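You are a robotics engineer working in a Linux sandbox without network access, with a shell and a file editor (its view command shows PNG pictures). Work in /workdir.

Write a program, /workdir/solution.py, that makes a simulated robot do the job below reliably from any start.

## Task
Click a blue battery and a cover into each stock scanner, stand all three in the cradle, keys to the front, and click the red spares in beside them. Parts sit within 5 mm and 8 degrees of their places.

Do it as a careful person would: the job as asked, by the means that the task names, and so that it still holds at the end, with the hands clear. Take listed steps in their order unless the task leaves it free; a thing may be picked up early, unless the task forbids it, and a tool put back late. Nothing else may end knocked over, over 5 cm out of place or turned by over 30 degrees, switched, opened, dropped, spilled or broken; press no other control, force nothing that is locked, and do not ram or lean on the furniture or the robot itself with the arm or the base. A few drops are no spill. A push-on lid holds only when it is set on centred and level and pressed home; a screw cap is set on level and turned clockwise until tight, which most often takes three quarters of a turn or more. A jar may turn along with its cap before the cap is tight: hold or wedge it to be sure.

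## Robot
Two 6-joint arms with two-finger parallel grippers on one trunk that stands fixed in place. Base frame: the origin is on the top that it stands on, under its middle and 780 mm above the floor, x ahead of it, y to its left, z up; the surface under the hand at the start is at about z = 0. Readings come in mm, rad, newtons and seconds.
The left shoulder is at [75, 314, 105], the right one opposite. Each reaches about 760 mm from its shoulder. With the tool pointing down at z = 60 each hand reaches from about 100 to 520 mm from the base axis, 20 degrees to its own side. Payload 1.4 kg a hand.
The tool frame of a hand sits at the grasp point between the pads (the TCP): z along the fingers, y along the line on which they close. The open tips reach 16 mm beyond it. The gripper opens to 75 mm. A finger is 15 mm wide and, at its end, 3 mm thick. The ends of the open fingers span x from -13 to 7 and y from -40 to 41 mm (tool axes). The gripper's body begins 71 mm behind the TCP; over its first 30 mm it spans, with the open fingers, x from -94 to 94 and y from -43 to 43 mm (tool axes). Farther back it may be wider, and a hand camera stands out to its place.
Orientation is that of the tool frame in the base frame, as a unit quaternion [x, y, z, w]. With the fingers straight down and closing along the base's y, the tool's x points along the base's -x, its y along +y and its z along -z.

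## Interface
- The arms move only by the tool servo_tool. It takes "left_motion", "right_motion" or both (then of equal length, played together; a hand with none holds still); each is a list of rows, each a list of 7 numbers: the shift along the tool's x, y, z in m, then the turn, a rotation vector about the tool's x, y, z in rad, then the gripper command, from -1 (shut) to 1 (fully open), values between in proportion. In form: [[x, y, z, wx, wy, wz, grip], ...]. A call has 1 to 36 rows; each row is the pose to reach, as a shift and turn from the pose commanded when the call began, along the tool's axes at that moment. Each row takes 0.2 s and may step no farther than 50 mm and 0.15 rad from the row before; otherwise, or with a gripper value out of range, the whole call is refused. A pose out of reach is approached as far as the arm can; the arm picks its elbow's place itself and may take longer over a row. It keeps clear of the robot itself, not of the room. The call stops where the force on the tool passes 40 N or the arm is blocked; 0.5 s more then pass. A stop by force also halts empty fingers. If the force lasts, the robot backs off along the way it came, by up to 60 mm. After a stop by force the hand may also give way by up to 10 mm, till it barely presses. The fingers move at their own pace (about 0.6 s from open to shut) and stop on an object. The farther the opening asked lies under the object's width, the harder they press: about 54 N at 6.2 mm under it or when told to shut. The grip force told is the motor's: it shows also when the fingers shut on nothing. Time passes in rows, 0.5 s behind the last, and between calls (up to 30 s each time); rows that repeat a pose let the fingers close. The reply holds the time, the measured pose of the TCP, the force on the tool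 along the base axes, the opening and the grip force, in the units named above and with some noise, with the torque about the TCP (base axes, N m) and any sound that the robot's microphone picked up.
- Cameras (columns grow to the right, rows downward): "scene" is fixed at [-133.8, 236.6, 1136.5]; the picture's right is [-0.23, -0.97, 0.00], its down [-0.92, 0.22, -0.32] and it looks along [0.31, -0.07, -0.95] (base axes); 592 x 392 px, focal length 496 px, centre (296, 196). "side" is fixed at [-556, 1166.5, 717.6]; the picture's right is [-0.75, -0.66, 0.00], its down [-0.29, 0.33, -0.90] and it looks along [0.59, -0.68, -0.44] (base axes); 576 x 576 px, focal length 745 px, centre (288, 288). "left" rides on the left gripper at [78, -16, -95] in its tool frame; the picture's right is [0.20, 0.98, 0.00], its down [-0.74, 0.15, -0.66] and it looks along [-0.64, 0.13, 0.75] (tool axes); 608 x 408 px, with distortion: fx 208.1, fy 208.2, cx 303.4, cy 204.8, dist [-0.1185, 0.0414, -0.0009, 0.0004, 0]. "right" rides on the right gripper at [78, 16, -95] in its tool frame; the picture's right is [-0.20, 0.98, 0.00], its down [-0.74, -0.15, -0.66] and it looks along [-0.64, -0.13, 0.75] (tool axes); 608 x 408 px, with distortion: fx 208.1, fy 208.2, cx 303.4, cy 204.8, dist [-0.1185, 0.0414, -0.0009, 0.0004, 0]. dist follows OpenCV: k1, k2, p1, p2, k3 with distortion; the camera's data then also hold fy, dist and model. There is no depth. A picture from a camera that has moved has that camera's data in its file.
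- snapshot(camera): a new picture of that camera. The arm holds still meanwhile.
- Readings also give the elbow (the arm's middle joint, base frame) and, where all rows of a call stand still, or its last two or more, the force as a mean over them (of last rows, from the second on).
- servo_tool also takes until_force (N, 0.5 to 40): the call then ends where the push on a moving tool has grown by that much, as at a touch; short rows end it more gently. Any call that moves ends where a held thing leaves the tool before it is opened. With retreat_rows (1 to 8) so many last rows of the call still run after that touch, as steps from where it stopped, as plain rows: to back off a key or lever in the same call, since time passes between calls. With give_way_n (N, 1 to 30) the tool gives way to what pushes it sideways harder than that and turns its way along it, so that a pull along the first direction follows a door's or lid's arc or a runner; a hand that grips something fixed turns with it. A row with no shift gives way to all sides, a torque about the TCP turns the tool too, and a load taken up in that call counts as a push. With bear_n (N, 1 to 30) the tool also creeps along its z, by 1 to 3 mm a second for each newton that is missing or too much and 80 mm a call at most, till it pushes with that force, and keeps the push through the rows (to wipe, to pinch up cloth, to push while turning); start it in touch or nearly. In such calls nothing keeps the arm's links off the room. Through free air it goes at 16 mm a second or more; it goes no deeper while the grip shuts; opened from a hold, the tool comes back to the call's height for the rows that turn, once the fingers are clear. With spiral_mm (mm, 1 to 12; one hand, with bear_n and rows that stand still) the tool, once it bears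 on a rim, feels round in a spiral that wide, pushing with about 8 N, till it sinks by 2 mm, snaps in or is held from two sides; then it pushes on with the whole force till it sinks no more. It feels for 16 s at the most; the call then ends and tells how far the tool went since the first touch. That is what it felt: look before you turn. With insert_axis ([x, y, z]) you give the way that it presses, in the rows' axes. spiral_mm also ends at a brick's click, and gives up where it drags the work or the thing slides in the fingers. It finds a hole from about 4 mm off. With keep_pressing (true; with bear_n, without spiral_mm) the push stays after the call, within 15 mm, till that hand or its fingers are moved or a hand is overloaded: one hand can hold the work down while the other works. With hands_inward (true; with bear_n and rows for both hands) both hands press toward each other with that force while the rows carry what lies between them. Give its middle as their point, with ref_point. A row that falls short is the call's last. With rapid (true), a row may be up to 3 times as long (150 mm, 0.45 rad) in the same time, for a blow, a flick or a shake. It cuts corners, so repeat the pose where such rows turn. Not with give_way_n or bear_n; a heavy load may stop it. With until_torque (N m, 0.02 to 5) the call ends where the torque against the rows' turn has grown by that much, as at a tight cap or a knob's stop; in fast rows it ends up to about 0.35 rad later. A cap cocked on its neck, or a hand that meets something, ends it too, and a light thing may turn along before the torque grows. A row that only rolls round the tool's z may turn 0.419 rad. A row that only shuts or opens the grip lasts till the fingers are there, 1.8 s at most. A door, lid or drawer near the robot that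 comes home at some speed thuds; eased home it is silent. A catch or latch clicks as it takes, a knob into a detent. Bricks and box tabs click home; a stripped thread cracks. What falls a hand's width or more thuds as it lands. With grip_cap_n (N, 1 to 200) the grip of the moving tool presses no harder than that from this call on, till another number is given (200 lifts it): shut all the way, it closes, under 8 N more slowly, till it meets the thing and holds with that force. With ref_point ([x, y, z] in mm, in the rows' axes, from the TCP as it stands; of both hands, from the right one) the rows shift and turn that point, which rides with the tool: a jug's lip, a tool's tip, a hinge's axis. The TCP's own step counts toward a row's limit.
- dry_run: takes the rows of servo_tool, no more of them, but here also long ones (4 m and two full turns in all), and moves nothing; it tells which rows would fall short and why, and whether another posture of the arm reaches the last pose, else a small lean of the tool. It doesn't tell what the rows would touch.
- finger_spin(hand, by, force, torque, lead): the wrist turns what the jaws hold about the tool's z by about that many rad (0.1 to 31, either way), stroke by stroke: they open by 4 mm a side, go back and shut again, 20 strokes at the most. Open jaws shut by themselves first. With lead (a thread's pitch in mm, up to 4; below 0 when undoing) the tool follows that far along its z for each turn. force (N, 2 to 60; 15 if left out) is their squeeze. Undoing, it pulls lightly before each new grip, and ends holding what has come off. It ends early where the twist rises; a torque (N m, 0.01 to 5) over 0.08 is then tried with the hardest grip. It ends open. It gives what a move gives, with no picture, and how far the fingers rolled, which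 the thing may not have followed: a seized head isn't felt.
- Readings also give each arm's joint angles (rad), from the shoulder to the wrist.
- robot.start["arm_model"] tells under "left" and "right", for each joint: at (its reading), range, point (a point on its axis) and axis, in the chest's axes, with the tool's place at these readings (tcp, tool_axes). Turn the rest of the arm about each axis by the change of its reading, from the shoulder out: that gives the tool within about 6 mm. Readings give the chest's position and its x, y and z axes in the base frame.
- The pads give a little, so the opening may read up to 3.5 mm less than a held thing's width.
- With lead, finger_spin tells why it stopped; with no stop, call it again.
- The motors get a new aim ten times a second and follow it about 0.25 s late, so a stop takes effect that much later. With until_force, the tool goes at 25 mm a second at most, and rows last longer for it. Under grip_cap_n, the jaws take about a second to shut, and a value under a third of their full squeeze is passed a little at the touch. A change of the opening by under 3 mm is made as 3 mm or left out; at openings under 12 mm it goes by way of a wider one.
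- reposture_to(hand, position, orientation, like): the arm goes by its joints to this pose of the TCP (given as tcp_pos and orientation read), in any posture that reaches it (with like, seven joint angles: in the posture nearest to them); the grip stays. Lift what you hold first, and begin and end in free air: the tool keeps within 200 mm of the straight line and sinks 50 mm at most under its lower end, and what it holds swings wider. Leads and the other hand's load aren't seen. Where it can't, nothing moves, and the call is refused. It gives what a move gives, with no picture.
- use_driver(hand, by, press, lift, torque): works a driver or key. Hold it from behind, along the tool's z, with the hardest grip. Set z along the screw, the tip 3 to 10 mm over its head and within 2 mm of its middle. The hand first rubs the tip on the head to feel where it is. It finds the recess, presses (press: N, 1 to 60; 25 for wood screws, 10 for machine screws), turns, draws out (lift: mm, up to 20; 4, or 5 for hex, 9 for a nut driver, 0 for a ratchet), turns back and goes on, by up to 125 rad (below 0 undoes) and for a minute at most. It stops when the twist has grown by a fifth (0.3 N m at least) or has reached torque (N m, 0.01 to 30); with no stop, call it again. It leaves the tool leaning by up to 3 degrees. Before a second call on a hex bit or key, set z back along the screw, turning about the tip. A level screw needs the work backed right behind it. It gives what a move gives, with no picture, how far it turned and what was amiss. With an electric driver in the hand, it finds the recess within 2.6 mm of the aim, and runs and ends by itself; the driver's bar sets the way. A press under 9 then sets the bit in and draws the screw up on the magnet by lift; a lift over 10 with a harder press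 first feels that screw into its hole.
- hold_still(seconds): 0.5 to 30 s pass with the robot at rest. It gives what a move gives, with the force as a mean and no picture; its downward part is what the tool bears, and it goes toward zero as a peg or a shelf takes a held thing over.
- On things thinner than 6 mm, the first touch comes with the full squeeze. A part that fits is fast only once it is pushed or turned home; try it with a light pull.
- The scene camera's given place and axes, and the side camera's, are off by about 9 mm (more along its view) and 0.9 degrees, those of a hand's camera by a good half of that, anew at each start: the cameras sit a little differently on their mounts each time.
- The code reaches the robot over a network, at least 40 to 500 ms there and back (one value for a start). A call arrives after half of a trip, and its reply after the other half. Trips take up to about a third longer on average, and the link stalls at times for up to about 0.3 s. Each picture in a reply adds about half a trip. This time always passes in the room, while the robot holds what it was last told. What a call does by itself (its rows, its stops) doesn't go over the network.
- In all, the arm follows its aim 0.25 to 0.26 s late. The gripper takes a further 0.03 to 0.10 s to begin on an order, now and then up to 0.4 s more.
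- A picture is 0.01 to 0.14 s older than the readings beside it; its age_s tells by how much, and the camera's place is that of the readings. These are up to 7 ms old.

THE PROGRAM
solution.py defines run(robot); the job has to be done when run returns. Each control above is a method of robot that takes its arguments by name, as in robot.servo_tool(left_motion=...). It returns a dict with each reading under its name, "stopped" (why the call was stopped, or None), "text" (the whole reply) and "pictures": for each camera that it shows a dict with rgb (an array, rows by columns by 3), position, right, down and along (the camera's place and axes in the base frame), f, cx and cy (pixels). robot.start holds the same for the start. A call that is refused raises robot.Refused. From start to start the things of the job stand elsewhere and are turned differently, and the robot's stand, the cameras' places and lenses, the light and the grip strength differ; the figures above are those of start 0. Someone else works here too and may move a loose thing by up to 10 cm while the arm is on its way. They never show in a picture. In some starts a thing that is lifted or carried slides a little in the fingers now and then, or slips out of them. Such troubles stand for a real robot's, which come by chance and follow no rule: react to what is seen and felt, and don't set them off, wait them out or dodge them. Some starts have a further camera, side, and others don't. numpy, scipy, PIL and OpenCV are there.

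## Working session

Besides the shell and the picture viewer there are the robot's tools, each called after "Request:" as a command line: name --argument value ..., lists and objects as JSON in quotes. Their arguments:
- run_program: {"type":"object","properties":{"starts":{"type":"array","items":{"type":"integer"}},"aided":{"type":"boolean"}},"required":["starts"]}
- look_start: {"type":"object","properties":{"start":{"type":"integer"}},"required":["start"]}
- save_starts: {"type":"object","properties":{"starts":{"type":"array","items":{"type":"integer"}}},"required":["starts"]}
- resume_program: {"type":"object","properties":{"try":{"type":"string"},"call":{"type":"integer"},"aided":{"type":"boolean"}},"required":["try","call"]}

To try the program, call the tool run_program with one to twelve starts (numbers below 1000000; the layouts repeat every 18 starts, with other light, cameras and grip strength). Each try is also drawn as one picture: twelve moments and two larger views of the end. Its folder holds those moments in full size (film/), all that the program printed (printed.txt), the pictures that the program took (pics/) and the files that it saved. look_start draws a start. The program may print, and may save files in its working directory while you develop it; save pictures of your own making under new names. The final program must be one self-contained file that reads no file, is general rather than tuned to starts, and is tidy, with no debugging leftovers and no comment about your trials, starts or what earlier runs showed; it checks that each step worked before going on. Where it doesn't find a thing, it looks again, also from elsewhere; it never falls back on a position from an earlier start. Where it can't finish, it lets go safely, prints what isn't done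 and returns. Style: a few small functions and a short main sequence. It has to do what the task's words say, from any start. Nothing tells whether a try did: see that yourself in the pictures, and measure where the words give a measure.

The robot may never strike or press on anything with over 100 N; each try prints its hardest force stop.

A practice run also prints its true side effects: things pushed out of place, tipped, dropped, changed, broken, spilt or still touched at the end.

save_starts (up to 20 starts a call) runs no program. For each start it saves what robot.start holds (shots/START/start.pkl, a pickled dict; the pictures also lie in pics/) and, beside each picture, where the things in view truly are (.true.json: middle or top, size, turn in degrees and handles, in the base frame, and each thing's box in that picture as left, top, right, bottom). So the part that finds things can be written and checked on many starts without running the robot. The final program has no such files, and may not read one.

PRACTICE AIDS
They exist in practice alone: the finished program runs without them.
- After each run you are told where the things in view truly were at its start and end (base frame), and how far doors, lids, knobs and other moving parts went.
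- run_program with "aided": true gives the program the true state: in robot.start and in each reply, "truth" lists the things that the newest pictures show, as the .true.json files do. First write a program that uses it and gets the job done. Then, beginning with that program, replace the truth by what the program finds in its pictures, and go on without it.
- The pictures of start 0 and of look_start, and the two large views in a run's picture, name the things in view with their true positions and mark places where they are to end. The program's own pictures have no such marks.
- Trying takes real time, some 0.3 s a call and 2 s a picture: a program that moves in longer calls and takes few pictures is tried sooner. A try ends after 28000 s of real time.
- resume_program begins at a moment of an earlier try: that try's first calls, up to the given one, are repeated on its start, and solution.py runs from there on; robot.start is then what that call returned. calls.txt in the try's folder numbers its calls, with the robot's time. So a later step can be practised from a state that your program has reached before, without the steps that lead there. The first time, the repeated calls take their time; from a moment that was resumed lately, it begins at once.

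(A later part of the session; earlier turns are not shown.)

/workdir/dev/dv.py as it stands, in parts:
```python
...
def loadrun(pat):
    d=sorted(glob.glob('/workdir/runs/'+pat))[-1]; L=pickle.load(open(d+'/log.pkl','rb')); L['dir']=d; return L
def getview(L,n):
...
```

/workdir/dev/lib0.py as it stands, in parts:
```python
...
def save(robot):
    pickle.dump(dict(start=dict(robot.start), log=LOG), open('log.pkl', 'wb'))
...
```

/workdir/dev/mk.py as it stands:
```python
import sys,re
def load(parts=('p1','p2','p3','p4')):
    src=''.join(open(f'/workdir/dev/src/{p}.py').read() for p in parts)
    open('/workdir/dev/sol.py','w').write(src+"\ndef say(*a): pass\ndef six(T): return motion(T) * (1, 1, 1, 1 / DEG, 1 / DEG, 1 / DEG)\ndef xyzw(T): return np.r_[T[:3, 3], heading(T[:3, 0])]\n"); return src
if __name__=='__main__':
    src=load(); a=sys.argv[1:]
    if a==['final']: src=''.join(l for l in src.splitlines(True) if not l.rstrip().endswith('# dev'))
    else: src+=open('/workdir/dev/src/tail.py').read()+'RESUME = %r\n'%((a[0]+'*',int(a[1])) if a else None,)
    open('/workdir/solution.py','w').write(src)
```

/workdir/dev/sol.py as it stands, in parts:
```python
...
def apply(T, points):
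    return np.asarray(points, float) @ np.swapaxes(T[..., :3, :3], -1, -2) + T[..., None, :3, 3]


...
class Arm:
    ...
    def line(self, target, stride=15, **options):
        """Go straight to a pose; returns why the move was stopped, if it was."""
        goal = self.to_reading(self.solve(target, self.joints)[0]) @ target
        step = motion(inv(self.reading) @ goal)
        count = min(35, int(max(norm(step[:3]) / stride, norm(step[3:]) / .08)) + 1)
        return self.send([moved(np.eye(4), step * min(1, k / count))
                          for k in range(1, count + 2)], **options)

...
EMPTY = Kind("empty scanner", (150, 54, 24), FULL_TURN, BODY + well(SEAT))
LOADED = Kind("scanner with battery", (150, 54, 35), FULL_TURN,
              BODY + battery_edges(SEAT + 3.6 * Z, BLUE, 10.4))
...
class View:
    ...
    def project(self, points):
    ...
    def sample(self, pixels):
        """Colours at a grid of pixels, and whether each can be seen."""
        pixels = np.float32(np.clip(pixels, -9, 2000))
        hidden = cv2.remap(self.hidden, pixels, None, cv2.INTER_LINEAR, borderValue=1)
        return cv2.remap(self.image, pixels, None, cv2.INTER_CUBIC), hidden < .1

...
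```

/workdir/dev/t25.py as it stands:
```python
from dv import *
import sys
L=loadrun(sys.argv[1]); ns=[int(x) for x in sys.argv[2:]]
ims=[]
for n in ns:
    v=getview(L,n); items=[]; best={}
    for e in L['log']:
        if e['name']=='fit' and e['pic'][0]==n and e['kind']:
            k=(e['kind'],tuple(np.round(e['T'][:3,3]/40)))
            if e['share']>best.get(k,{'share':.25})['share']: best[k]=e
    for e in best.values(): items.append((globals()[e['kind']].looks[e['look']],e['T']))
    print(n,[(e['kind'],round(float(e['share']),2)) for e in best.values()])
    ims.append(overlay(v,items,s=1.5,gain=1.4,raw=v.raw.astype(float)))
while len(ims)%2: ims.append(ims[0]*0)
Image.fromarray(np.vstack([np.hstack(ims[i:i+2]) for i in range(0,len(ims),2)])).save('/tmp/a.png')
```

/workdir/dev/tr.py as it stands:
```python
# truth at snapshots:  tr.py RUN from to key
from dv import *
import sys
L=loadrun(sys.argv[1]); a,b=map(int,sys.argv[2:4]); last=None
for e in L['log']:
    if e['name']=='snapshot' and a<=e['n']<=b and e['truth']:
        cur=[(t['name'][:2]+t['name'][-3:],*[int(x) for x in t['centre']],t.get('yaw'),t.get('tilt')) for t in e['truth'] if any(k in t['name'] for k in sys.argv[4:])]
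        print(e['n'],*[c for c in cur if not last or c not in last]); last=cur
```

View /tmp/a.png

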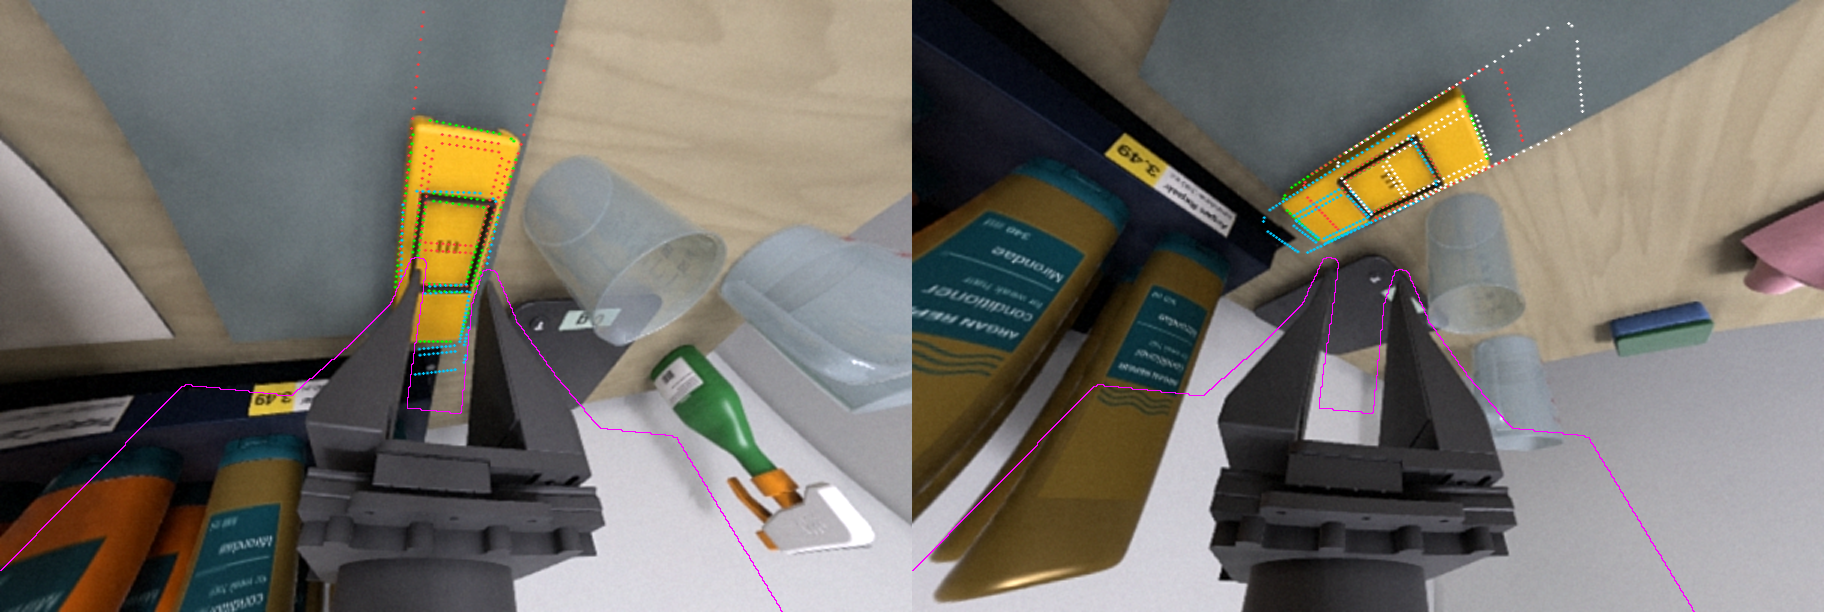

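```bash
cd /workdir/dev; awk -F'[][]' '$2>=19 && $2<=460' ../runs/021_start4/dev.txt | grep -v "inhand\|STEP" | sed 's/  obs //; s/scanner with/w/; s/stopped in row//; s/.insert_axis.: \[[^]]*\]//' | awk '/locate/{s=$NF; next} {print $0, s; s=""}' | cut -c1-175 | head -190
```

```text
[19] MAP empty scanner [195.8 584.5   7.3 -58.5] 0.92 
[19] MAP empty scanner [410.4 646.3   5.5  -2.4] 0.88 
[19] MAP empty scanner [412.9 545.7   5.8   2.5] 0.85 
[19] MAP cradle [236.5 273.1   6.9   1.4] 0.97 
[19] MAP card [329.9 266.1   4.3   4.2] 1.00 
[19] MAP blue battery [ 233.7 -155.1    4.1    3. ] 1.00 
[19] MAP blue battery [ 304.8 -164.8    4.2    3.2] 1.00 
[19] MAP red spare [ 387.  -163.6    4.6    6.2] 1.00 
[19] MAP red spare [ 307.6 -245.     7.    -1. ] 1.00 
[19] MAP cover [ 396.4 -246.9    6.6  102.1] 1.00 
[19] MAP cover [ 486.8 -154.1    7.4  118.3] 0.87 
[19] MAP cover [ 476.2 -247.9    6.5    1.3] 0.83 
[19] MAP blue battery [ 213.  -247.7    6.6   59.8] 1.00 
[22] empty scanner [195.8 584.5   7.3 -58.5] miss [ 1.2 -4.2 -0.5 -1.1  0.7  0.3] chi 5 dq [0.1 0.8 0.1 2.7 1.7 1. ] 0.94
[24] empty scanner [196.2 583.    7.5 -58.4] miss [ 0.8 -0.1 -0.4 -0.4  0.3 -0.2] chi 2 dq [-0.2  0.7 -0.1  2.3  1.   0.6] 0.99
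[26]     left t=65 {'until_force': 12} p [217.3, 571.8, 28.9] F [0.5, -0.3, 4.0] w 65.1 |  
[27] grasp empty scanner [ 20.   0.  18.   0. 180.   0.] [-0.1  0.   0.1 -0.   0.   0. ] 
[37]     left t=88 {'until_force': 8} p [206.1, -43.0, 30.4] F [-1.0, -1.1, -1.1] w 53.6 |  3 (left hand): TOUCH 
[37] put [-0.5 -0.5  2.1  0.  -0.1 -0.2] 
[40] empty scanner [204.7 -10.    6.  -88.9] miss [ 1.3 -1.6  1.5 -2.3 -1.4 -0. ] chi 11 dq [-0.1  0.7  0.1  2.6  1.3  0.7] 1.00
[40] pull [-90.   31.5  -0. ] [-23.7   5.   36.5   0.  180.    0. ] 
[45] empty scanner [413.5 544.3   6.1   2.6] miss [-98.2  10.4  -1.5  -0.2   0.1  -0. ] chi 1514 dq [0.  0.8 0.1 2.7 2.1 0.9] 0.36
[45] empty scanner [314.9 550.2   6.    2.6] miss [ 0.   0.  -1.4 -0.2  0.1  0. ] chi 0 dq [0.  0.8 0.1 2.7 2.1 0.9] 
[48] empty scanner [315.2 550.7   5.1   2.6] miss [-0.7  0.7 -0.4  0.1  0.4  0.3] chi 1 dq [0.  0.7 0.1 2.7 2.  0.9] 1.00
[51] empty scanner [315.7 551.3   4.9   2.7] miss [-0.4 -0.5 -0.1  0.   0.2 -0. ] chi 0 dq [0.  0.6 0.1 2.6 1.8 0.8] 0.96
[53]     left t=121 {'until_force': 12} p [348.2, 556.4, 25.5] F [2.7, 1.1, 1.7] w 64.5 |  
[54] grasp empty scanner [ 20.   0.  18.   0. 180.   0.] [ 0.4  0.4  0.   0.1  0.3 -0.1] 
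[64]     left t=144 {'until_force': 8} p [282.7, -44.0, 30.1] F [-0.2, -0.4, -0.9] w 53.6 |  3 (left hand): TOUCH 
[64] put [ 0.9  0.5  1.9  0.2 -0.3 -0.1] 
[67] empty scanner [279.7  -9.7   6.  -88.7] miss [ 1.  -0.4  0.5 -1.8 -1.  -0.3] chi 7 dq [0.  0.7 0.1 2.6 1.8 0.9] 0.98
[67] pull [-90.  -31.5  -0. ] [-23.7  -9.1  36.   -0.  178.5  23.5] 
[72] empty scanner [410.8 644.8   5.6  -2.3] miss [-0.9  3.  -2.7  3.5 -0.3 -0.1] chi 35 dq [0.1 0.7 0.2 2.6 2.3 0.9] 0.67
[75] empty scanner [407.3 640.1   3.9  -2.8] miss [ 3.8  1.  -1.6  2.3 -1.4 -1.1] chi 27 dq [-0.2  0.2  0.7  3.4  1.   0.5] 0.59
[80]     left t=174 {'until_force': 5} p [401.5, 641.1, 49.6] F [-1.6, -1.0, -0.6] w 0.0 |  2 (left hand): TOUCH 
[80] pull touch [-0.4  1.4  6.6  0.4  0.2 -0.3] 
[81]     left t=178 {'bear_n': 4} p [331.9, 634.6, 49.3] F [4.7, 0.3, 6.0] w 0.0 |  
[81] pull end [-64.5  -7.6   7.3   5.   -4.7  -1.4] 
[84] TROUBLE the empty scanner is not where it was 0.30
[86]  note empty scanner 0.89 [340.1 632.2   4.7  -2.3] 
[86] empty scanner [313.4 613.    6.   -3.6] miss [25.4 20.9 -1.3  1.  -0.6  1.3] chi 3 dq [-0.3 -0.1  1.   3.5  1.5  0.4] 
[89] empty scanner [337.5 628.6   3.3  -2.2] miss [ 2.7  1.   4.1 -0.8  0.6  0.1] chi 9 dq [-0.3 -0.1  1.   3.4  1.7  0.4] 0.78
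[91] empty scanner [342.4 632.    5.6  -2.1] miss [-0.2  0.1 -0.  -0.3  0.3 -0. ] chi 1 dq [-0.4  0.2  0.9  2.9  1.6  0.3] 0.75
[93]     left t=200 {'until_force': 12} p [360.2, 638.8, 26.6] F [-1.2, 0.2, 1.8] w 65.1 |  
[94] grasp empty scanner [  0.   0.  18.   0. 180.   0.] [-0.1  0.2 -0.3 -0.3 -0.1  0.2] 
[103]     left t=224 {'until_force': 8} p [114.5, -30.8, 23.3] F [0.0, 1.2, -0.6] w 53.6 |  3 (left hand): TOUCH 
[103] put [ 0.5 -0.6 -2.7  0.1  0.  -0.2] 
[106] empty scanner [118.5 -11.9   6.  -88.7] miss [ 0.5 -1.2 -4.6 -2.2 -1.1  0.3] chi 11 dq [-0.3  0.1  0.8  2.9  1.7  0.3] 0.98
[111] blue battery [ 212.8 -246.5    6.5   60. ] miss [ 1.6  3.7 -0.2  1.1  1.5 -0.1] chi 10 dq [ 1.9 -0.2  0.4 -1.2  3.3 -0.6] 0.96
[114] blue battery [ 213.  -244.2    5.8   59.7] miss [-0.5  0.3  0.2  0.5  1.2 -0.2] chi 5 dq [ 1.8 -0.5  0.6 -1.6  3.8 -0.4] 0.98
[117]     right t=253 {'until_force': 12} p [205.9, -240.8, 31.1] F [0.9, -0.1, 0.7] w 45.0 |  
[118] grasp blue battery [  0.    0.   23.5   0.  180.    0. ] [-0.2 -0.1  0.2  0.1 -0.2 -0. ] 
[124] empty scanner [210.1  -2.6   9.5 -89.1] miss [ 1.1  9.1 -1.2 -0.7  0.5  0.7] chi 7 dq [ 1.9 -0.5  0.8 -1.6  3.3 -0.4] 0.96
[126] empty scanner [215.9  -2.1   8.7 -88.6] miss [-0.1  0.3  1.5  0.5  1.4  0.1] chi 3 dq [ 2.5 -0.5  0.6 -1.5  3.3  0.2] 0.87
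[129] empty scanner [215.5  -2.9   8.6 -88.6] miss [-0.1 -0.7 -0.4 -0.1 -0.2 -0. ] chi 0 dq [ 2.5 -0.3  0.6 -1.4  3.3  0.2] 0.82
[130] over [-0.2 -0.2  8.5 -0.2  0.1  0.3] 
[131]     right t=272 {'until_force': 6} p [217.3, 3.0, 52.7] F [-0.6, -1.3, -2.2] w 33.2 | heard: snap /  2 (right hand): TOUCH 
[131] touch [ 0.3 -0.   0.8 -0.2 -0.3 -0.1] 
[138] blue battery [ 233.6 -150.3    3.4    3. ] miss [-1.6 -0.3  2.2  0.3  0.6 -0.6] chi 2 dq [ 2.3 -0.3  0.6 -1.4  3.2  0. ] 1.00
[140] blue battery [ 233.6 -150.7    4.     2.8] miss [-0.6  0.2  0.2 -0.   0.4  0.1] chi 0 dq [ 2.4 -0.2  0.6 -1.8  3.5 -0.2] 1.00
[142]     right t=290 {'until_force': 12} p [230.0, -150.6, 31.9] F [-0.1, -0.2, 0.3] w 45.0 |  
[143] grasp blue battery [  0.    0.   23.5   0.  180.    0. ] [-0.4 -0.1 -0.  -0.2  0.1  0.2] 
[149] empty scanner [125.6  -7.7   1.3 -88.2] miss [ 2.2  3.4 -0.6 -1.4  0.8  0.5] chi 9 dq [ 2.3 -0.3  0.6 -1.6  3.4 -0.1] 1.00
[155] empty scanner [129.9  -8.6   0.6 -87.7] miss [-0.1 -0.3  0.8 -1.9  1.  -0.2] chi 10 dq [ 2.6 -0.1  0.3 -1.6  3.9  0.3] 0.93
[158] empty scanner [131.8  -8.7   0.9 -87.8] miss [ 0.2 -0.5 -0.2 -1.5 -0.5  0. ] chi 6 dq [ 2.9 -0.   0.3 -1.6  4.7  0.3] 1.00
[159] over [ 0.   0.5  7.6  0.3 -0.1  0.2] 
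[160]     right t=316 {'until_force': 6} p [131.0, -2.2, 47.2] F [0.1, -0.8, 0.2] w 33.2 |  2 (right hand): TOUCH 
[160] touch [-0.5  0.8  0.4  0.3  0.2  0.2] 
[161]     right t=319 {'bear_n': 14, } p [131.2, -2.3, 44.9] F [-0.4, 1.6, 12.4] w 33.2 | heard: snap 
[161] pressed [-0.5  0.4 -1.9 -0.1  0.   0.2] 
[168] blue battery [ 304.9 -159.1    4.2    3.2] miss [ 0.4 -1.4  0.5 -0.1  0.  -0.2] chi 0 dq [ 2.7 -0.2  0.4 -1.7  4.2  0.3] 1.00
[170] blue battery [ 305.1 -159.4    4.4    3.1] miss [-0.1  1.  -0.3 -0.1  0.   0.1] chi 1 dq [ 2.8 -0.1  0.4 -1.8  4.   0.2] 1.00
[173]     right t=340 {'until_force': 12} p [301.9, -162.3, 32.1] F [0.2, -0.5, 1.0] w 45.3 |  
[174] grasp blue battery [  0.    0.   23.5   0.  180.    0. ] [-0.4 -0.   0.4 -0.   0.   0.4] 
[180] empty scanner [289.3  -0.7   8.8 -88.8] miss [ 0.4  0.5 -0.4 -2.   0.7  0.6] chi 10 dq [ 2.6 -0.2  0.4 -1.7  3.8  0.2] 1.00
[183] empty scanner [292.3  -0.3   9.1 -88.4] miss [-0.3  0.   0.4 -0.2  0.9 -0.2] chi 1 dq [ 2.9 -0.2  0.4 -1.9  4.6  0.7] 0.90
[187] empty scanner [292.1  -0.7   9.  -88.6] miss [-0.3 -1.5 -0.7 -0.3 -1.1  0.1] chi 6 dq [ 3.  -0.2  0.4 -1.8  4.7  0.7] 1.00
[188] over [-0.1 -0.1  8.5 -0.2  0.1  0. ] 
[189]     right t=362 {'until_force': 6} p [291.9, 3.2, 52.4] F [-0.3, -0.5, 0.1] w 33.2 |  2 (right hand): TOUCH 
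[189] touch [-0.4 -0.   0.4 -0.   0.1 -0.2] 
[190]     right t=366 {'bear_n': 14, } p [291.1, 3.3, 49.6] F [1.6, 1.5, 14.9] w 33.2 | heard: snap 
[190] pressed [-0.1  0.8 -2.4 -0.4 -0.4 -0.2] 
[197] cover [ 396.2 -241.2    6.6  102. ] miss [0.8 1.9 2.  0.7 2.7 0.2] chi 20 dq [ 2.7 -0.3  0.4 -1.9  4.1  0.3] 0.59
[199] cover [ 396.4 -238.9    6.8  102. ] miss [ 1.2  0.2 -0.2  0.9  1.5  0.2] chi 12 dq [ 2.1 -0.2  0.2 -2.1  3.2 -0.2] 0.72
[201]     right t=383 {'until_force': 12} p [387.5, -243.0, 24.8] F [0.4, -0.7, 0.6] w 59.2 |  
[202] grasp cover [  0.   0.  20.   0. 180.   0.] [ 0.4  0.8  0.2 -0.3 -0.1 -0.1] 
[208] w battery [216.7  -0.7   7.8 -88.2] miss [-2.9  1.3  2.3 -0.7  1.1 -0.1] chi 2 dq [ 2.4 -0.2  0.3 -2.   3.4 -0.1] 1.00
[212] w battery [217.1  -0.4   8.3 -88.2] miss [ 0.   1.  -0.7 -0.1  0.6 -0.3] chi 2 dq [ 2.4  0.   0.4 -1.7  3.5 -0.1] 1.00
[216] w battery [217.5  -0.7   7.9 -88.4] miss [-1.  -1.1 -0.1  0.   0.2  0.4] chi 1 dq [ 2.5 -0.1  0.4 -1.6  3.5 -0.1] 1.00
[221] over [ 0.5  1.6  6.3  0.5 -0.2 -0.1] 
[222]     right t=411 {'until_force': 6} p [216.7, 5.4, 50.9] F [0.0, -0.8, 0.5] w 46.8 |  1 (right hand): TOUCH 
[222] touch [-1.5  1.5  6.   0.3  0.3 -0.1] 
[223]     right t=428 {'bear_n': 8, , 'spiral_mm': 4} p [215.5, 5.4, 48.7] F [0.8, -0.2, 3.9] w 46.8 | the right tool went since the first touch: [-0.2, -0.5, -1.2] 
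[223] spiral [-1.9  2.7  3.9  0.3  2.2  0.2] 
[224]     right t=432 {'bear_n': 14, } p [215.2, 4.9, 47.9] F [2.5, 4.7, 16.7] w 46.8 |  
[224] pressed [-2.4  2.9  3.1  0.3  2.2  0.1] 
[225]     right t=435 {'bear_n': 22, } p [214.2, 4.2, 46.3] F [3.5, 2.2, 21.5] w 46.8 |  
[225] pressed [-3.1  4.   1.5  0.3  2.1  0.1] 
[226]     right t=438 {'bear_n': 30, } p [212.7, 2.4, 43.6] F [3.4, 3.0, 28.8] w 46.8 |  
[226] pressed [-5.   5.5 -1.2  0.4  2.3  0. ] 
[230] w battery [133.2  -6.9   1.  -87.4] miss [-0.1 -3.4  1.6 -0.7  1.6 -0.3] chi 4 dq [ 2.5 -0.1  0.4 -1.6  3.7 -0.1] 0.60
[233] w battery [132.6  -7.5   1.1 -87.6] miss [-0.6 -0.5 -0.3  0.   1.   0.3] chi 2 dq [ 2.5  0.1  0.3 -1.7  4.2 -0.2] 0.94
[236] w battery [132.6  -7.7   0.8 -87.5] miss [ 0.5 -0.2 -0.4  0.2  0.6 -0. ] chi 2 dq [ 2.5  0.   0.3 -1.6  4.3 -0.2] 0.94
[239] over [ 0.3 -0.   8.3 -0.1 -0.  -0. ] 
[240]     right t=455 {'until_force': 6} p [131.7, -1.1, 47.8] F [-0.4, -1.1, -0.7] w 46.8 |  1 (right hand): TOUCH 
[240] touch [-0.6 -0.5  8.6 -0.2  0.1 -0.1] 
[241]     right t=465 {'bear_n': 8, , 'spiral_mm': 4} p [130.7, -3.6, 41.4] F [0.9, 0.3, 2.8] w 46.8 | the right tool went since the first touch: [0.1, -3.0, -5.5] /  4 (right
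[241] spiral [-3.4  0.5  2.2 -0.5  1.3 -0.4] 
[242]     right t=468 {'bear_n': 14, } p [130.2, -3.6, 40.3] F [0.8, 1.2, 13.0] w 46.8 |  
[242] pressed [-3.3  0.9  1.2 -0.6  1.2 -0.4] 
[243]     right t=471 {'bear_n': 22, } p [130.1, -4.1, 39.6] F [2.4, 3.0, 21.8] w 46.8 |  
[243] pressed [-3.8  1.   0.5 -0.6  1.  -0.4] 
[244]     right t=474 {'bear_n': 30, } p [129.3, -6.5, 36.2] F [1.5, 2.4, 28.3] w 46.8 |  
[244] pressed [-6.3  1.9 -3.  -0.5  1.4 -0.4] 
[248] w battery [294.1   1.6   8.9 -88.3] miss [ 2.9 -1.6  0.6 -0.9  1.4 -0.1] chi 8 dq [ 2.5 -0.   0.3 -1.7  4.  -0.1] 0.69
[251] w battery [294.2   0.2   8.9 -88.3] miss [-0.2 -1.1 -0.4 -0.1  0.7  0.1] chi 1 dq [ 2.8  0.   0.2 -2.   4.5  0.1] 1.00
[257] w battery [293.9   0.    8.7 -88.3] miss [-0.9 -1.2  0.8 -0.1  0.5  0.4] chi 2 dq [ 2.8 -0.   0.1 -1.9  4.6  0.1] 1.00
[260] over [-0.3 -0.3  8.  -0.3 -0.4  0. ] 
[261]     right t=497 {'until_force': 6} p [291.5, 1.6, 48.7] F [0.7, 0.5, 3.2] w 46.8 |  2 (right hand): TOUCH 
[261] touch [-0.1  0.1 -0.1 -0.1 -0.2  0.1] 
[262]     right t=500 {'bear_n': 14, } p [291.4, 1.2, 45.3] F [-0.6, 2.0, 14.5] w 46.8 | heard: snap 
[262] pressed [-0.4  0.  -3.4 -0.9 -0.3  0. ] 
[269] cover [ 476.7 -238.9    6.8    1.5] miss [ 1.9 -1.5 -1.7 -0.9 -0.3 -1. ] chi 4 dq [ 2.7 -0.   0.2 -1.8  4.1  0.1] 0.98
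[272] cover [ 477.  -238.8    6.3    1.2] miss [ 0.2  1.3 -0.1 -0.7 -0.4 -0.1] chi 3 dq [ 2.7 -0.1  0.2 -1.5  3.7 -0.3] 0.87
[274]     right t=520 {'until_force': 12} p [472.9, -246.1, 26.5] F [-0.1, -0.4, 0.5] w 58.9 |  
[275] grasp cover [  0.   0.  21.   0. 160.   0.] [-0.1 -0.   0.4 -0.1  0.  -0.1] 
[281] w battery [217.6  -0.3   7.7 -88. ] miss [ 2.7 -3.   1.4  0.1  1.1 -1. ] chi 9 dq [ 2.6 -0.   0.2 -1.6  3.6 -0.2] 0.85
[283] w battery [216.4  -1.9   7.8 -88.5] miss [ 1.4  0.7  0.7 -0.2  0.9 -0.5] chi 4 dq [ 2.6  0.2  0.1 -1.9  3.8 -0.5] 0.84
[289] w battery [216.5  -2.6   7.8 -88.8] miss [-6.2 -0.4 -1.5  0.3  0.2  0.3] chi 34 dq [ 2.8  0.3  0.  -1.9  3.8 -0.6] 0.96
[294] over [ 0.1 -0.9  3.4 -0.1  0.2  0.3] 
[295]     right t=550 {'until_force': 6} p [216.2, 4.0, 53.9] F [-1.0, -0.7, -0.1] w 46.8 |  1 (right hand): TOUCH 
[295] touch [ 0.3 -0.5  3.5 -0.2  0.1  0.4] 
[296]     right t=567 {'bear_n': 8, , 'spiral_mm': 4} p [220.1, 6.8, 49.4] F [-2.6, -2.0, 8.5] w 46.8 | the right tool went since the first touch: [2.1, 3.7, -3.4] 
[296] spiral [ 2.8 -4.3 -1.  -0.1  1.2 -1.2] 
[297]     right t=571 {'bear_n': 14, } p [219.9, 7.0, 48.0] F [-2.0, 0.0, 16.2] w 46.8 | heard: snap 
[297] pressed [ 3.  -4.2 -2.3 -0.3  1.1 -1.1] 
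[304] cover [ 487.4 -145.     7.7  118.5] miss [ 1.5  2.4 -0.5  0.9  3.4  0.2] chi 28 dq [ 2.6  0.1  0.2 -1.7  3.8 -0.1] 0.88
[308] cover [ 486.1 -143.2    7.7  118.6] miss [ 1.5  0.2 -1.3  0.9  0.6  0.1] chi 5 dq [ 1.9 -0.1  0.1 -1.9  2.5 -0.7] 0.93
[311]     right t=592 {'until_force': 12} p [480.0, -152.7, 25.9] F [-0.2, 0.2, -0.1] w 58.9 |  
[312] grasp cover [  0.   0.  20.   0. 180.   0.] [ 0.1  0.1  1.  -0.1  0.2  0.1] 
[318] w battery [132.7  -8.1   0.4 -87.4] miss [-2.2 -1.4  1.6  0.   1.3 -0.5] chi 2 dq [ 2.3 -0.   0.2 -1.8  3.3 -0.5] 1.00
[321] w battery [132.3  -8.1   0.5 -87.6] miss [ 0.3  0.3 -0.3 -0.   0.9 -0.3] chi 2 dq [ 2.3  0.1  0.3 -1.7  3.6 -0.7] 1.00
[323] w battery [132.4  -8.5   0.2 -87.8] miss [-0.1 -0.5  0.1 -0.1  0.7  0.1] chi 1 dq [ 2.4  0.1  0.2 -1.6  3.6 -0.7] 1.00
[326] over [-0.4 -0.2  8.2  0.1 -0.2 -0.1] 
[327]     right t=615 {'until_force': 6} p [131.4, -4.3, 42.5] F [-0.6, -1.0, -2.3] w 46.8 | heard: snap /  2 (right hand): TOUCH 
[327] touch [-1.2  0.4  1.7 -0.   0.3  0. ] 
[334] w cover [216.8   0.2   6.6 -88.5] miss [-0.6  3.2  0.6 -0.7 -0.   0.4] chi 7 dq [ 2.4  0.   0.2 -1.6  3.6 -0.6] 0.74
[336] w cover [218.9   0.9   7.1 -88.2] miss [-0.5 -0.4  0.  -0.6  0.3  0. ] chi 2 dq [ 2.7 -0.   0.3 -1.7  3.8 -0.3] 0.74
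[338]     right t=630 {'until_force': 12} p [220.1, -21.0, 26.6] F [-0.1, 0.7, 3.4] w 64.8 |  
[339] grasp w cover [  15.    0.   18. -180.    0.    0.] [ 0.   0.2 -0.2 -0.   0.1 -0.1] 
[349] keys 0.97 [-0.9 -3.1  0.6 -1.1 -1.9  0.6] 
[351] keys 0.98 [0.7 0.1 0.4 0.1 0.1 0.2] 
[353] keys 0.96 [ 0.6 -0.2  0.4 -0.4  0.3 -0. ] 
[355] keys 0.96 [0.4 0.3 0.7 0.2 0.2 0.1] 
[363] cradle [233.6 278.2   6.5   1.6] miss [-2.9  1.9 -0.9  0.1  0.2 -0.1] chi 1 dq [-1.5  0.4  0.6  3.   2.2 -0.1] 0.89
[366] cradle [232.7 278.6   6.4   1.6] miss [ 0.3  1.6 -0.8  0.3 -0.   0.2] chi 1 dq [-1.5  0.3  0.6  2.9  1.9  0.2] 0.81
[371] over [-37.5  -0.5  -0.1   0.    0.1  -0.1] 
[372]     left t=695 {'until_force': 6} p [248.0, 412.8, 158.4] F [-0.3, 0.0, -0.4] w 53.3 |  4 (left hand): TOUCH 
[372] touch [ 3.8  0.4  0.4  0.3 -0.1  0.1] 
[378] w cover [293.5   0.3   8.8 -87.7] miss [ 1.1 -3.2 -2.6 -1.  -0.5  0.3] chi 4 dq [ 2.7  0.   0.3 -1.7  3.9 -0.3] 0.83
[380] w cover [293.5   0.6   8.4 -87.6] miss [-0.2 -0.9 -0.2 -0.   0.2 -0.1] chi 1 dq [ 2.6 -0.2  0.1 -2.   4.2 -0.2] 0.82
[382]     right t=717 {'until_force': 12} p [290.9, -24.4, 25.1] F [-0.3, 0.6, 0.0] w 64.5 |  
[383] grasp w cover [  15.    0.   18. -180.    0.    0.] [-0.2 -0.1  0.7 -0.1 -0.3  0.1] 
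[393] keys 0.98 [-0.2 -5.7  2.4 -0.6 -2.   0.2] 
[396] keys 0.96 [ 0.4  1.   0.1 -0.   0.1  0.1] 
[399] keys 0.95 [ 0.6 -0.5  0.5  0.2 -0.  -0.2] 
[401] keys 0.92 [ 0.5 -0.5  1.  -0.3  0.2 -0. ] 
[409] cradle [232.8 278.6   6.2   1.8] miss [-0.  -0.4 -0.  -0.   0.  -0.3] chi 0 dq [-1.5  0.3  0.6  3.   1.8  0.1] 0.86
[412] cradle [232.9 278.5   6.2   1.7] miss [-0.   0.2  0.1  0.   0.2  0. ] chi 0 dq [-1.5  0.3  0.6  3.   1.9  0.2] 0.86
[413] over [-38.3   0.1  -0.7   0.    0.3  -0.1] 
[414]     left t=779 {'until_force': 6} p [247.1, 331.0, 159.0] F [-0.4, 0.0, -0.9] w 53.3 |  4 (left hand): TOUCH 
[414] touch [ 4.   0.1 -0.1  0.1 -0.4  0.2] 
[420] w cover [131.6  -8.6   0.3 -87.8] miss [-4.3  1.3  0.6 -0.5  0.3  0.4] chi 5 dq [ 2.6 -0.1  0.1 -1.8  3.9 -0.3] 0.81
[423] w cover [132.7  -7.1   0.5 -87.5] miss [-0.3  0.2  0.  -0.1  0.3 -0.1] chi 1 dq [ 2.7 -0.2  0.4 -1.6  4.2 -0.1] 0.78
[425]     right t=803 {'until_force': 12} p [133.5, -27.1, 20.4] F [0.4, 2.1, 3.1] w 64.5 |  
[426] grasp w cover [  15.    0.   18. -180.    0.    0.] [-0.1  0.  -0.4 -0.   0.   0.2] 
[436] keys 0.97 [-1.  -5.1  2.1 -0.9 -1.6  0.3] 
[439] keys 1.00 [ 0.8  0.3  0.6  0.2 -0.1  0.3] 
[442] keys 0.95 [ 0.3  0.9 -0.3 -0.3  0.2  0. ] 
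[444] keys 0.92 [ 0.6 -1.1  1.1  0.3  0.1 -0.3] 
[452] cradle [233.  278.6   6.3   1.7] miss [ 0.6  0.  -1.2 -0.5  0.1 -0.2] chi 2 dq [-1.5  0.2  0.6  2.9  1.9  0.2] 0.98
[455] cradle [233.5 279.3   6.1   1.6] miss [ 0.5 -0.  -1.  -0.4  0.1  0.2] chi 2 dq [-1.4  0.3  0.6  3.   2.   0.2] 0.92
[456] over [-38.2  -0.   -0.4   0.1   0.1   0.3] 
[457]     left t=866 {'until_force': 6} p [246.7, 251.1, 159.1] F [-0.4, 0.2, -1.1] w 53.3 |  4 (left hand): TOUCH 
[457] touch [ 3.2  0.4  0.6 -0.1 -0.5 -0.1] 
```

```bash
cd /workdir/dev; python3 tr.py 021_start4 60 92 stock; python3 tr.py 021_start4 195 335 stock cover; awk -F'[][]' '$2>=200 && $2<=325' ../runs/021_start4/dev.txt | grep inhand
```

```text
61 ('stner', 290, -7, 69, -179.0, 1) ('stner', 423, 635, 21, -93.0, 0) ('stner', 218, -5, 21, -180.0, 0)
67 ('stner', 292, -6, 21, -180.0, 0)
72
75
84 ('stner', 360, 626, 21, -92.0, 0)
86
89
91
197 ('stner', 292, -6, 21, -180.0, 0) ('stner', 130, -10, 13, -179.0, 0) ('stner', 218, -4, 21, -179.0, 0) ('baver', 389, -243, 17, 11.0, 0) ('baver', 482, -151, 17, 27.0, 0) ('baver', 469, -245, 17, -90.0, 0)
199
204 ('baver', 390, -243, 17, 11.0, 0)
206 ('baver', 390, -242, 50, 11.0, 0)
208 ('baver', 217, 7, 82, 1.0, 0)
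212 ('baver', 217, 9, 58, 1.0, 1)
216 ('baver', 219, 8, 45, 1.0, 3)
230 ('stner', 216, -3, 21, 180.0, 0) ('baver', 131, 6, 72, 0.0, 1)
233 ('baver', 131, 4, 48, 1.0, 3)
236 ('baver', 131, 5, 37, 1.0, 2)
248 ('stner', 131, -11, 13, -179.0, 0) ('baver', 294, 12, 84, 0.0, 1)
251 ('baver', 293, 6, 59, 1.0, 2)
257 ('baver', 293, 5, 47, 0.0, 2)
269 ('baver', 291, 6, 37, 1.0, 0)
272
277 ('baver', 469, -246, 17, -90.0, 0)
279 ('baver', 469, -246, 51, -90.0, 0)
281 ('baver', 220, 6, 82, 0.0, 1)
283 ('baver', 215, 4, 57, 1.0, 1)
289 ('stner', 216, -3, 20, 180.0, 0) ('baver', 216, 3, 51, 0.0, 1)
304 ('stner', 219, -2, 21, -180.0, 0) ('baver', 292, 6, 37, 1.0, 0) ('baver', 219, 10, 37, 0.0, 0)
308
314
316 ('baver', 482, -151, 50, 27.0, 0)
318 ('baver', 131, -2, 73, 2.0, 1)
321 ('baver', 130, 2, 49, 0.0, 1)
323 ('baver', 131, 1, 38, 1.0, 1)
334 ('stner', 132, -8, 13, -179.0, 0) ('baver', 132, 4, 29, 1.0, 0)
[204] inhand cover 0.68 [-1.4  0.3  1.7 -0.3  1.8 -0.6]
[206] inhand cover 0.80 [ 1.2 -0.1 -1.2  0.1 -0.6  0. ]
[208] inhand cover 0.84 [-0.  -0.2 -0.  -0.6  0.2 -0.3]
[212] inhand cover 0.79 [-0.8  0.2  1.5  0.2  1.8  0.3]
[216] inhand cover 0.89 [-2.4  0.5  2.8  1.2  0.4  1.3]
[230] inhand cover 0.85 [ 1.4 -0.2 -1.9 -0.1  1.6 -0.3]
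[233] inhand cover 0.73 [-1.   0.1  0.3  0.1 -0.8  0.2]
[236] inhand cover 0.50 [-4.4  0.2  4.9  0.2  3.4  0.3]
[236] inhand cover 0.50 [-4.5  0.3  4.9  0.3  3.5  0.4]
[248] inhand cover 1.00 [ 2.3 -0.5 -2.2 -0.7 -0.1 -0.7]
[251] inhand cover 0.89 [ 0.1  0.  -0.1  0.1 -0.1  0.2]
[257] inhand cover 0.86 [-0.1  0.   0.1  0.2 -0.1 -0. ]
[277] inhand cover 0.82 [ 0.6 -0.7  0.9 -0.6 -1.1  0.4]
[279] inhand cover 0.86 [-0.2 -0.   0.  -0.   0.4 -0.1]
[281] inhand cover 0.76 [-0.8 -0.1  0.2 -0.1  1.3 -0. ]
[283] inhand cover 0.75 [ 2.4 -0.3 -1.4 -0.5 -0.4 -0.6]
[289] inhand cover 0.77 [ 0.4 -0.2 -0.2  0.1 -0.2 -0.4]
[314] inhand cover 0.84 [ 0.1 -0.4  0.1 -0.1  0.9 -0.3]
[316] inhand cover 0.84 [ 0.3 -0.1 -0.4 -0.2 -0.2 -0.2]
[318] inhand cover 0.84 [-0.8  0.2  0.8  0.3  0.6  0.5]
[321] inhand cover 0.75 [ 0.9 -0.2 -0.9 -0.3 -0.5 -0.4]
[323] inhand cover 0.80 [-0.9  0.2  0.9  0.3  0.5  0.3]
```

```bash
cd /workdir/dev; rm -f /tmp/a.png; python3 t25.py 021_start4 216 236 283 289
```

```text
216 [('COVER', 0.76), ('COVER', 0.89), ('LOADED', 1.0)]
236 [('COVER', 0.5), ('LOADED', 0.94)]
283 [('COVER', 0.75), ('LOADED', 0.84)]
289 [('COVER', 0.77), ('LOADED', 0.96)]
```

View /tmp/a.png

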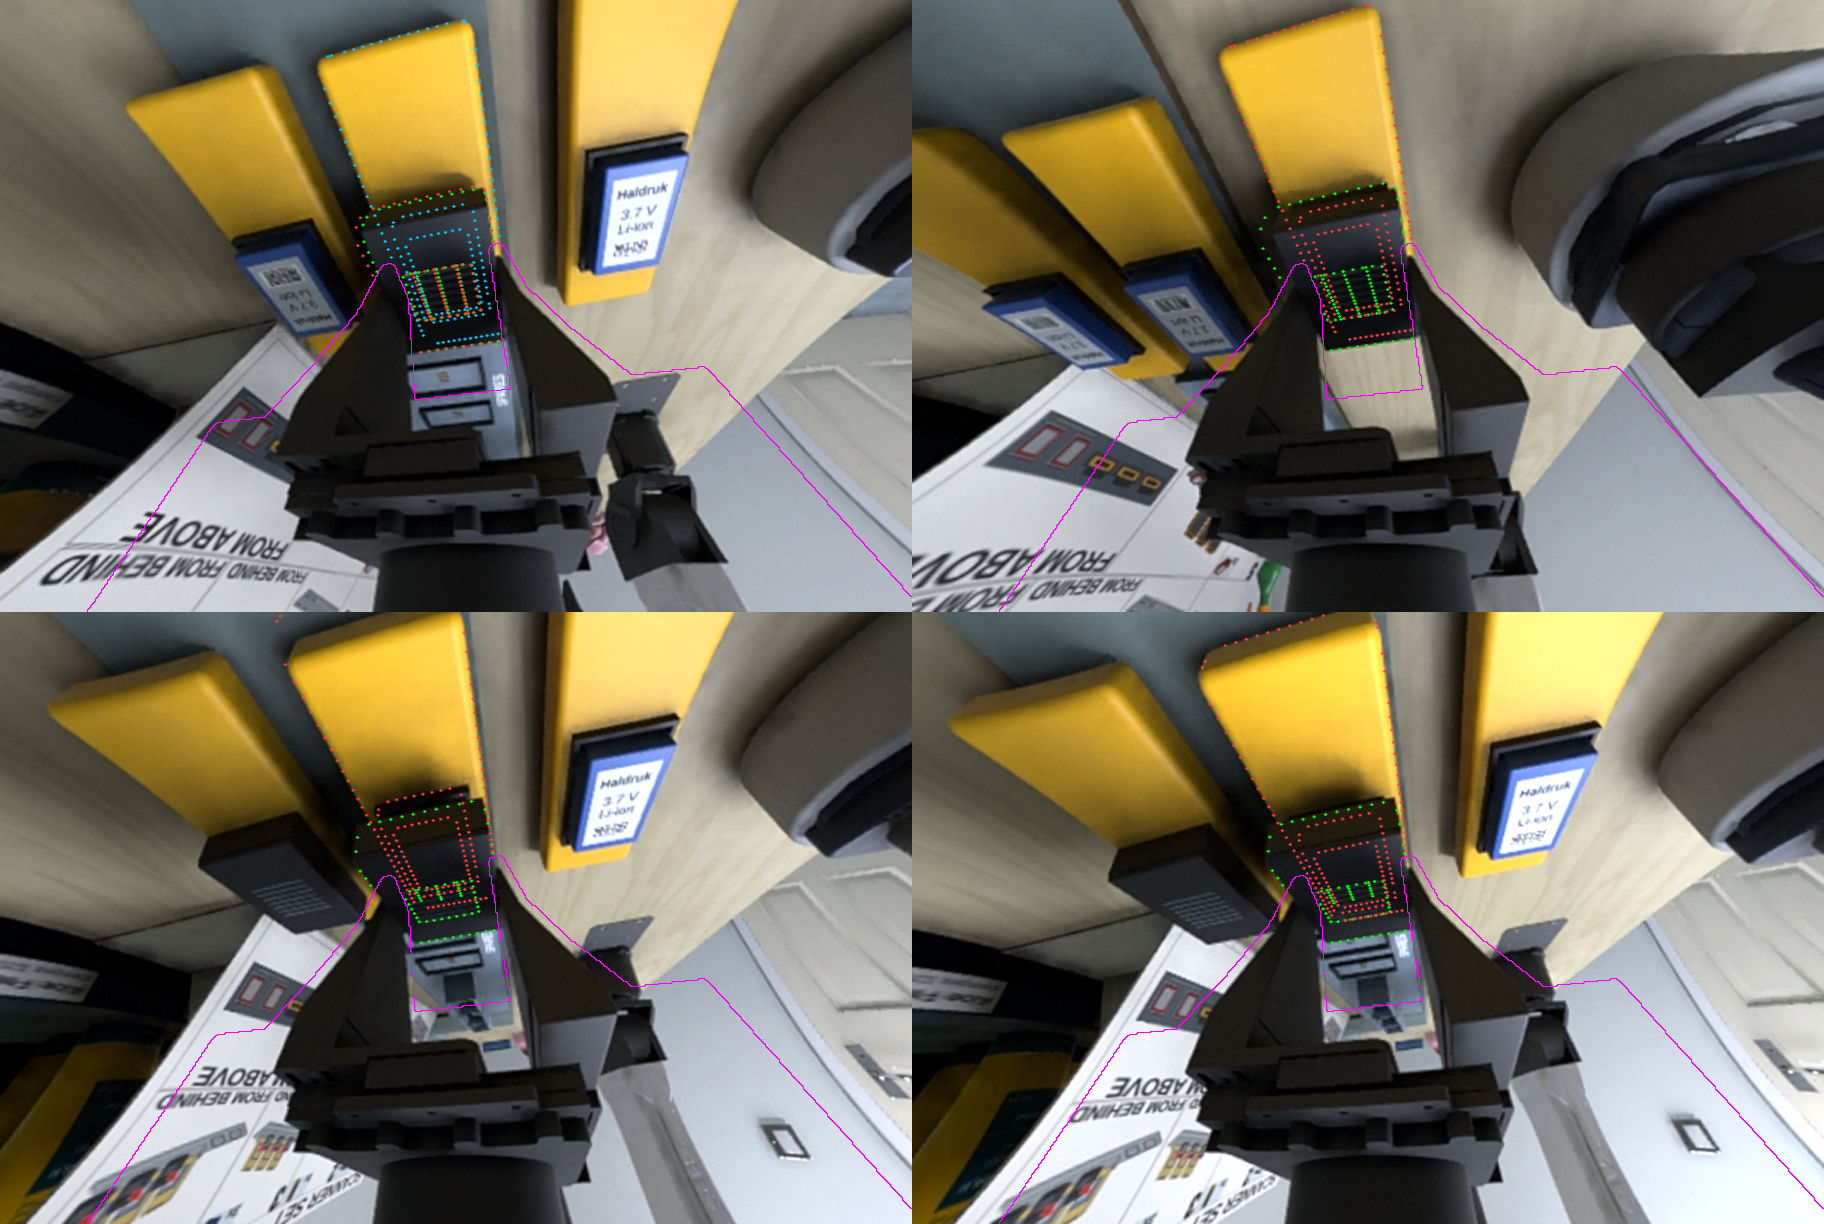

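```bash
cd /workdir/dev; cat > t30.py <<'E'
from dv import *
L=loadrun('021_start4')
print([t for e in L['log'] if e['name']=='snapshot' and e['truth'] for t in e['truth'] if 'cradle' in t['name']][0])
ims=[]
for n in (496,499,528,553):
    v=getview(L,n); e=max((e for e in L['log'] if e['name']=='fit' and e['pic'][0]==n and e['kind']=='CRADLE'),key=lambda e:e['share'])
    xs=np.arange(70,-70,-.4); ys=np.arange(20,-200,-.4)
    P=np.stack(np.broadcast_arrays(xs[:,None],ys[None],12.2),-1)
    im=np.uint8(np.clip(v.sample(v.project(apply(e['T'],P)))[0]*1.4,0,255)).copy()
    for x in range(-60,61,20): cv2.line(im,(0,int((70-x)/.4)),(550,int((70-x)/.4)),(255,0,0),1) if x in(-40,40) else None
    for y in (-180,): cv2.line(im,(int((20-y)/.4),0),(int((20-y)/.4),350),(255,0,0),1)
    ims.append(im); print(n,e['share'])
v=getview(L,496); w=getview(L,504)
top=np.hstack([np.uint8(np.clip(cv2.resize(x.raw,(550,369))*1.4,0,255)) for x in (v,w)])
Image.fromarray(np.vstack([top,np.hstack(ims[:2]),np.hstack(ims[2:])])).save('/tmp/a.png')
E
rm -f /tmp/a.png; python3 t30.py
```

```text
{'name': 'scanner cradle', 'centre': [243.0, 270.0, 30.0], 'size': [364.0, 100.0, 44.0], 'yaw': -90.0, 'tilt': 0, 'foot_top_z': [8.0, 52.0]}
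496 0.7380952380952381
499 0.6
528 0.8846153846153846
553 0.84375
```

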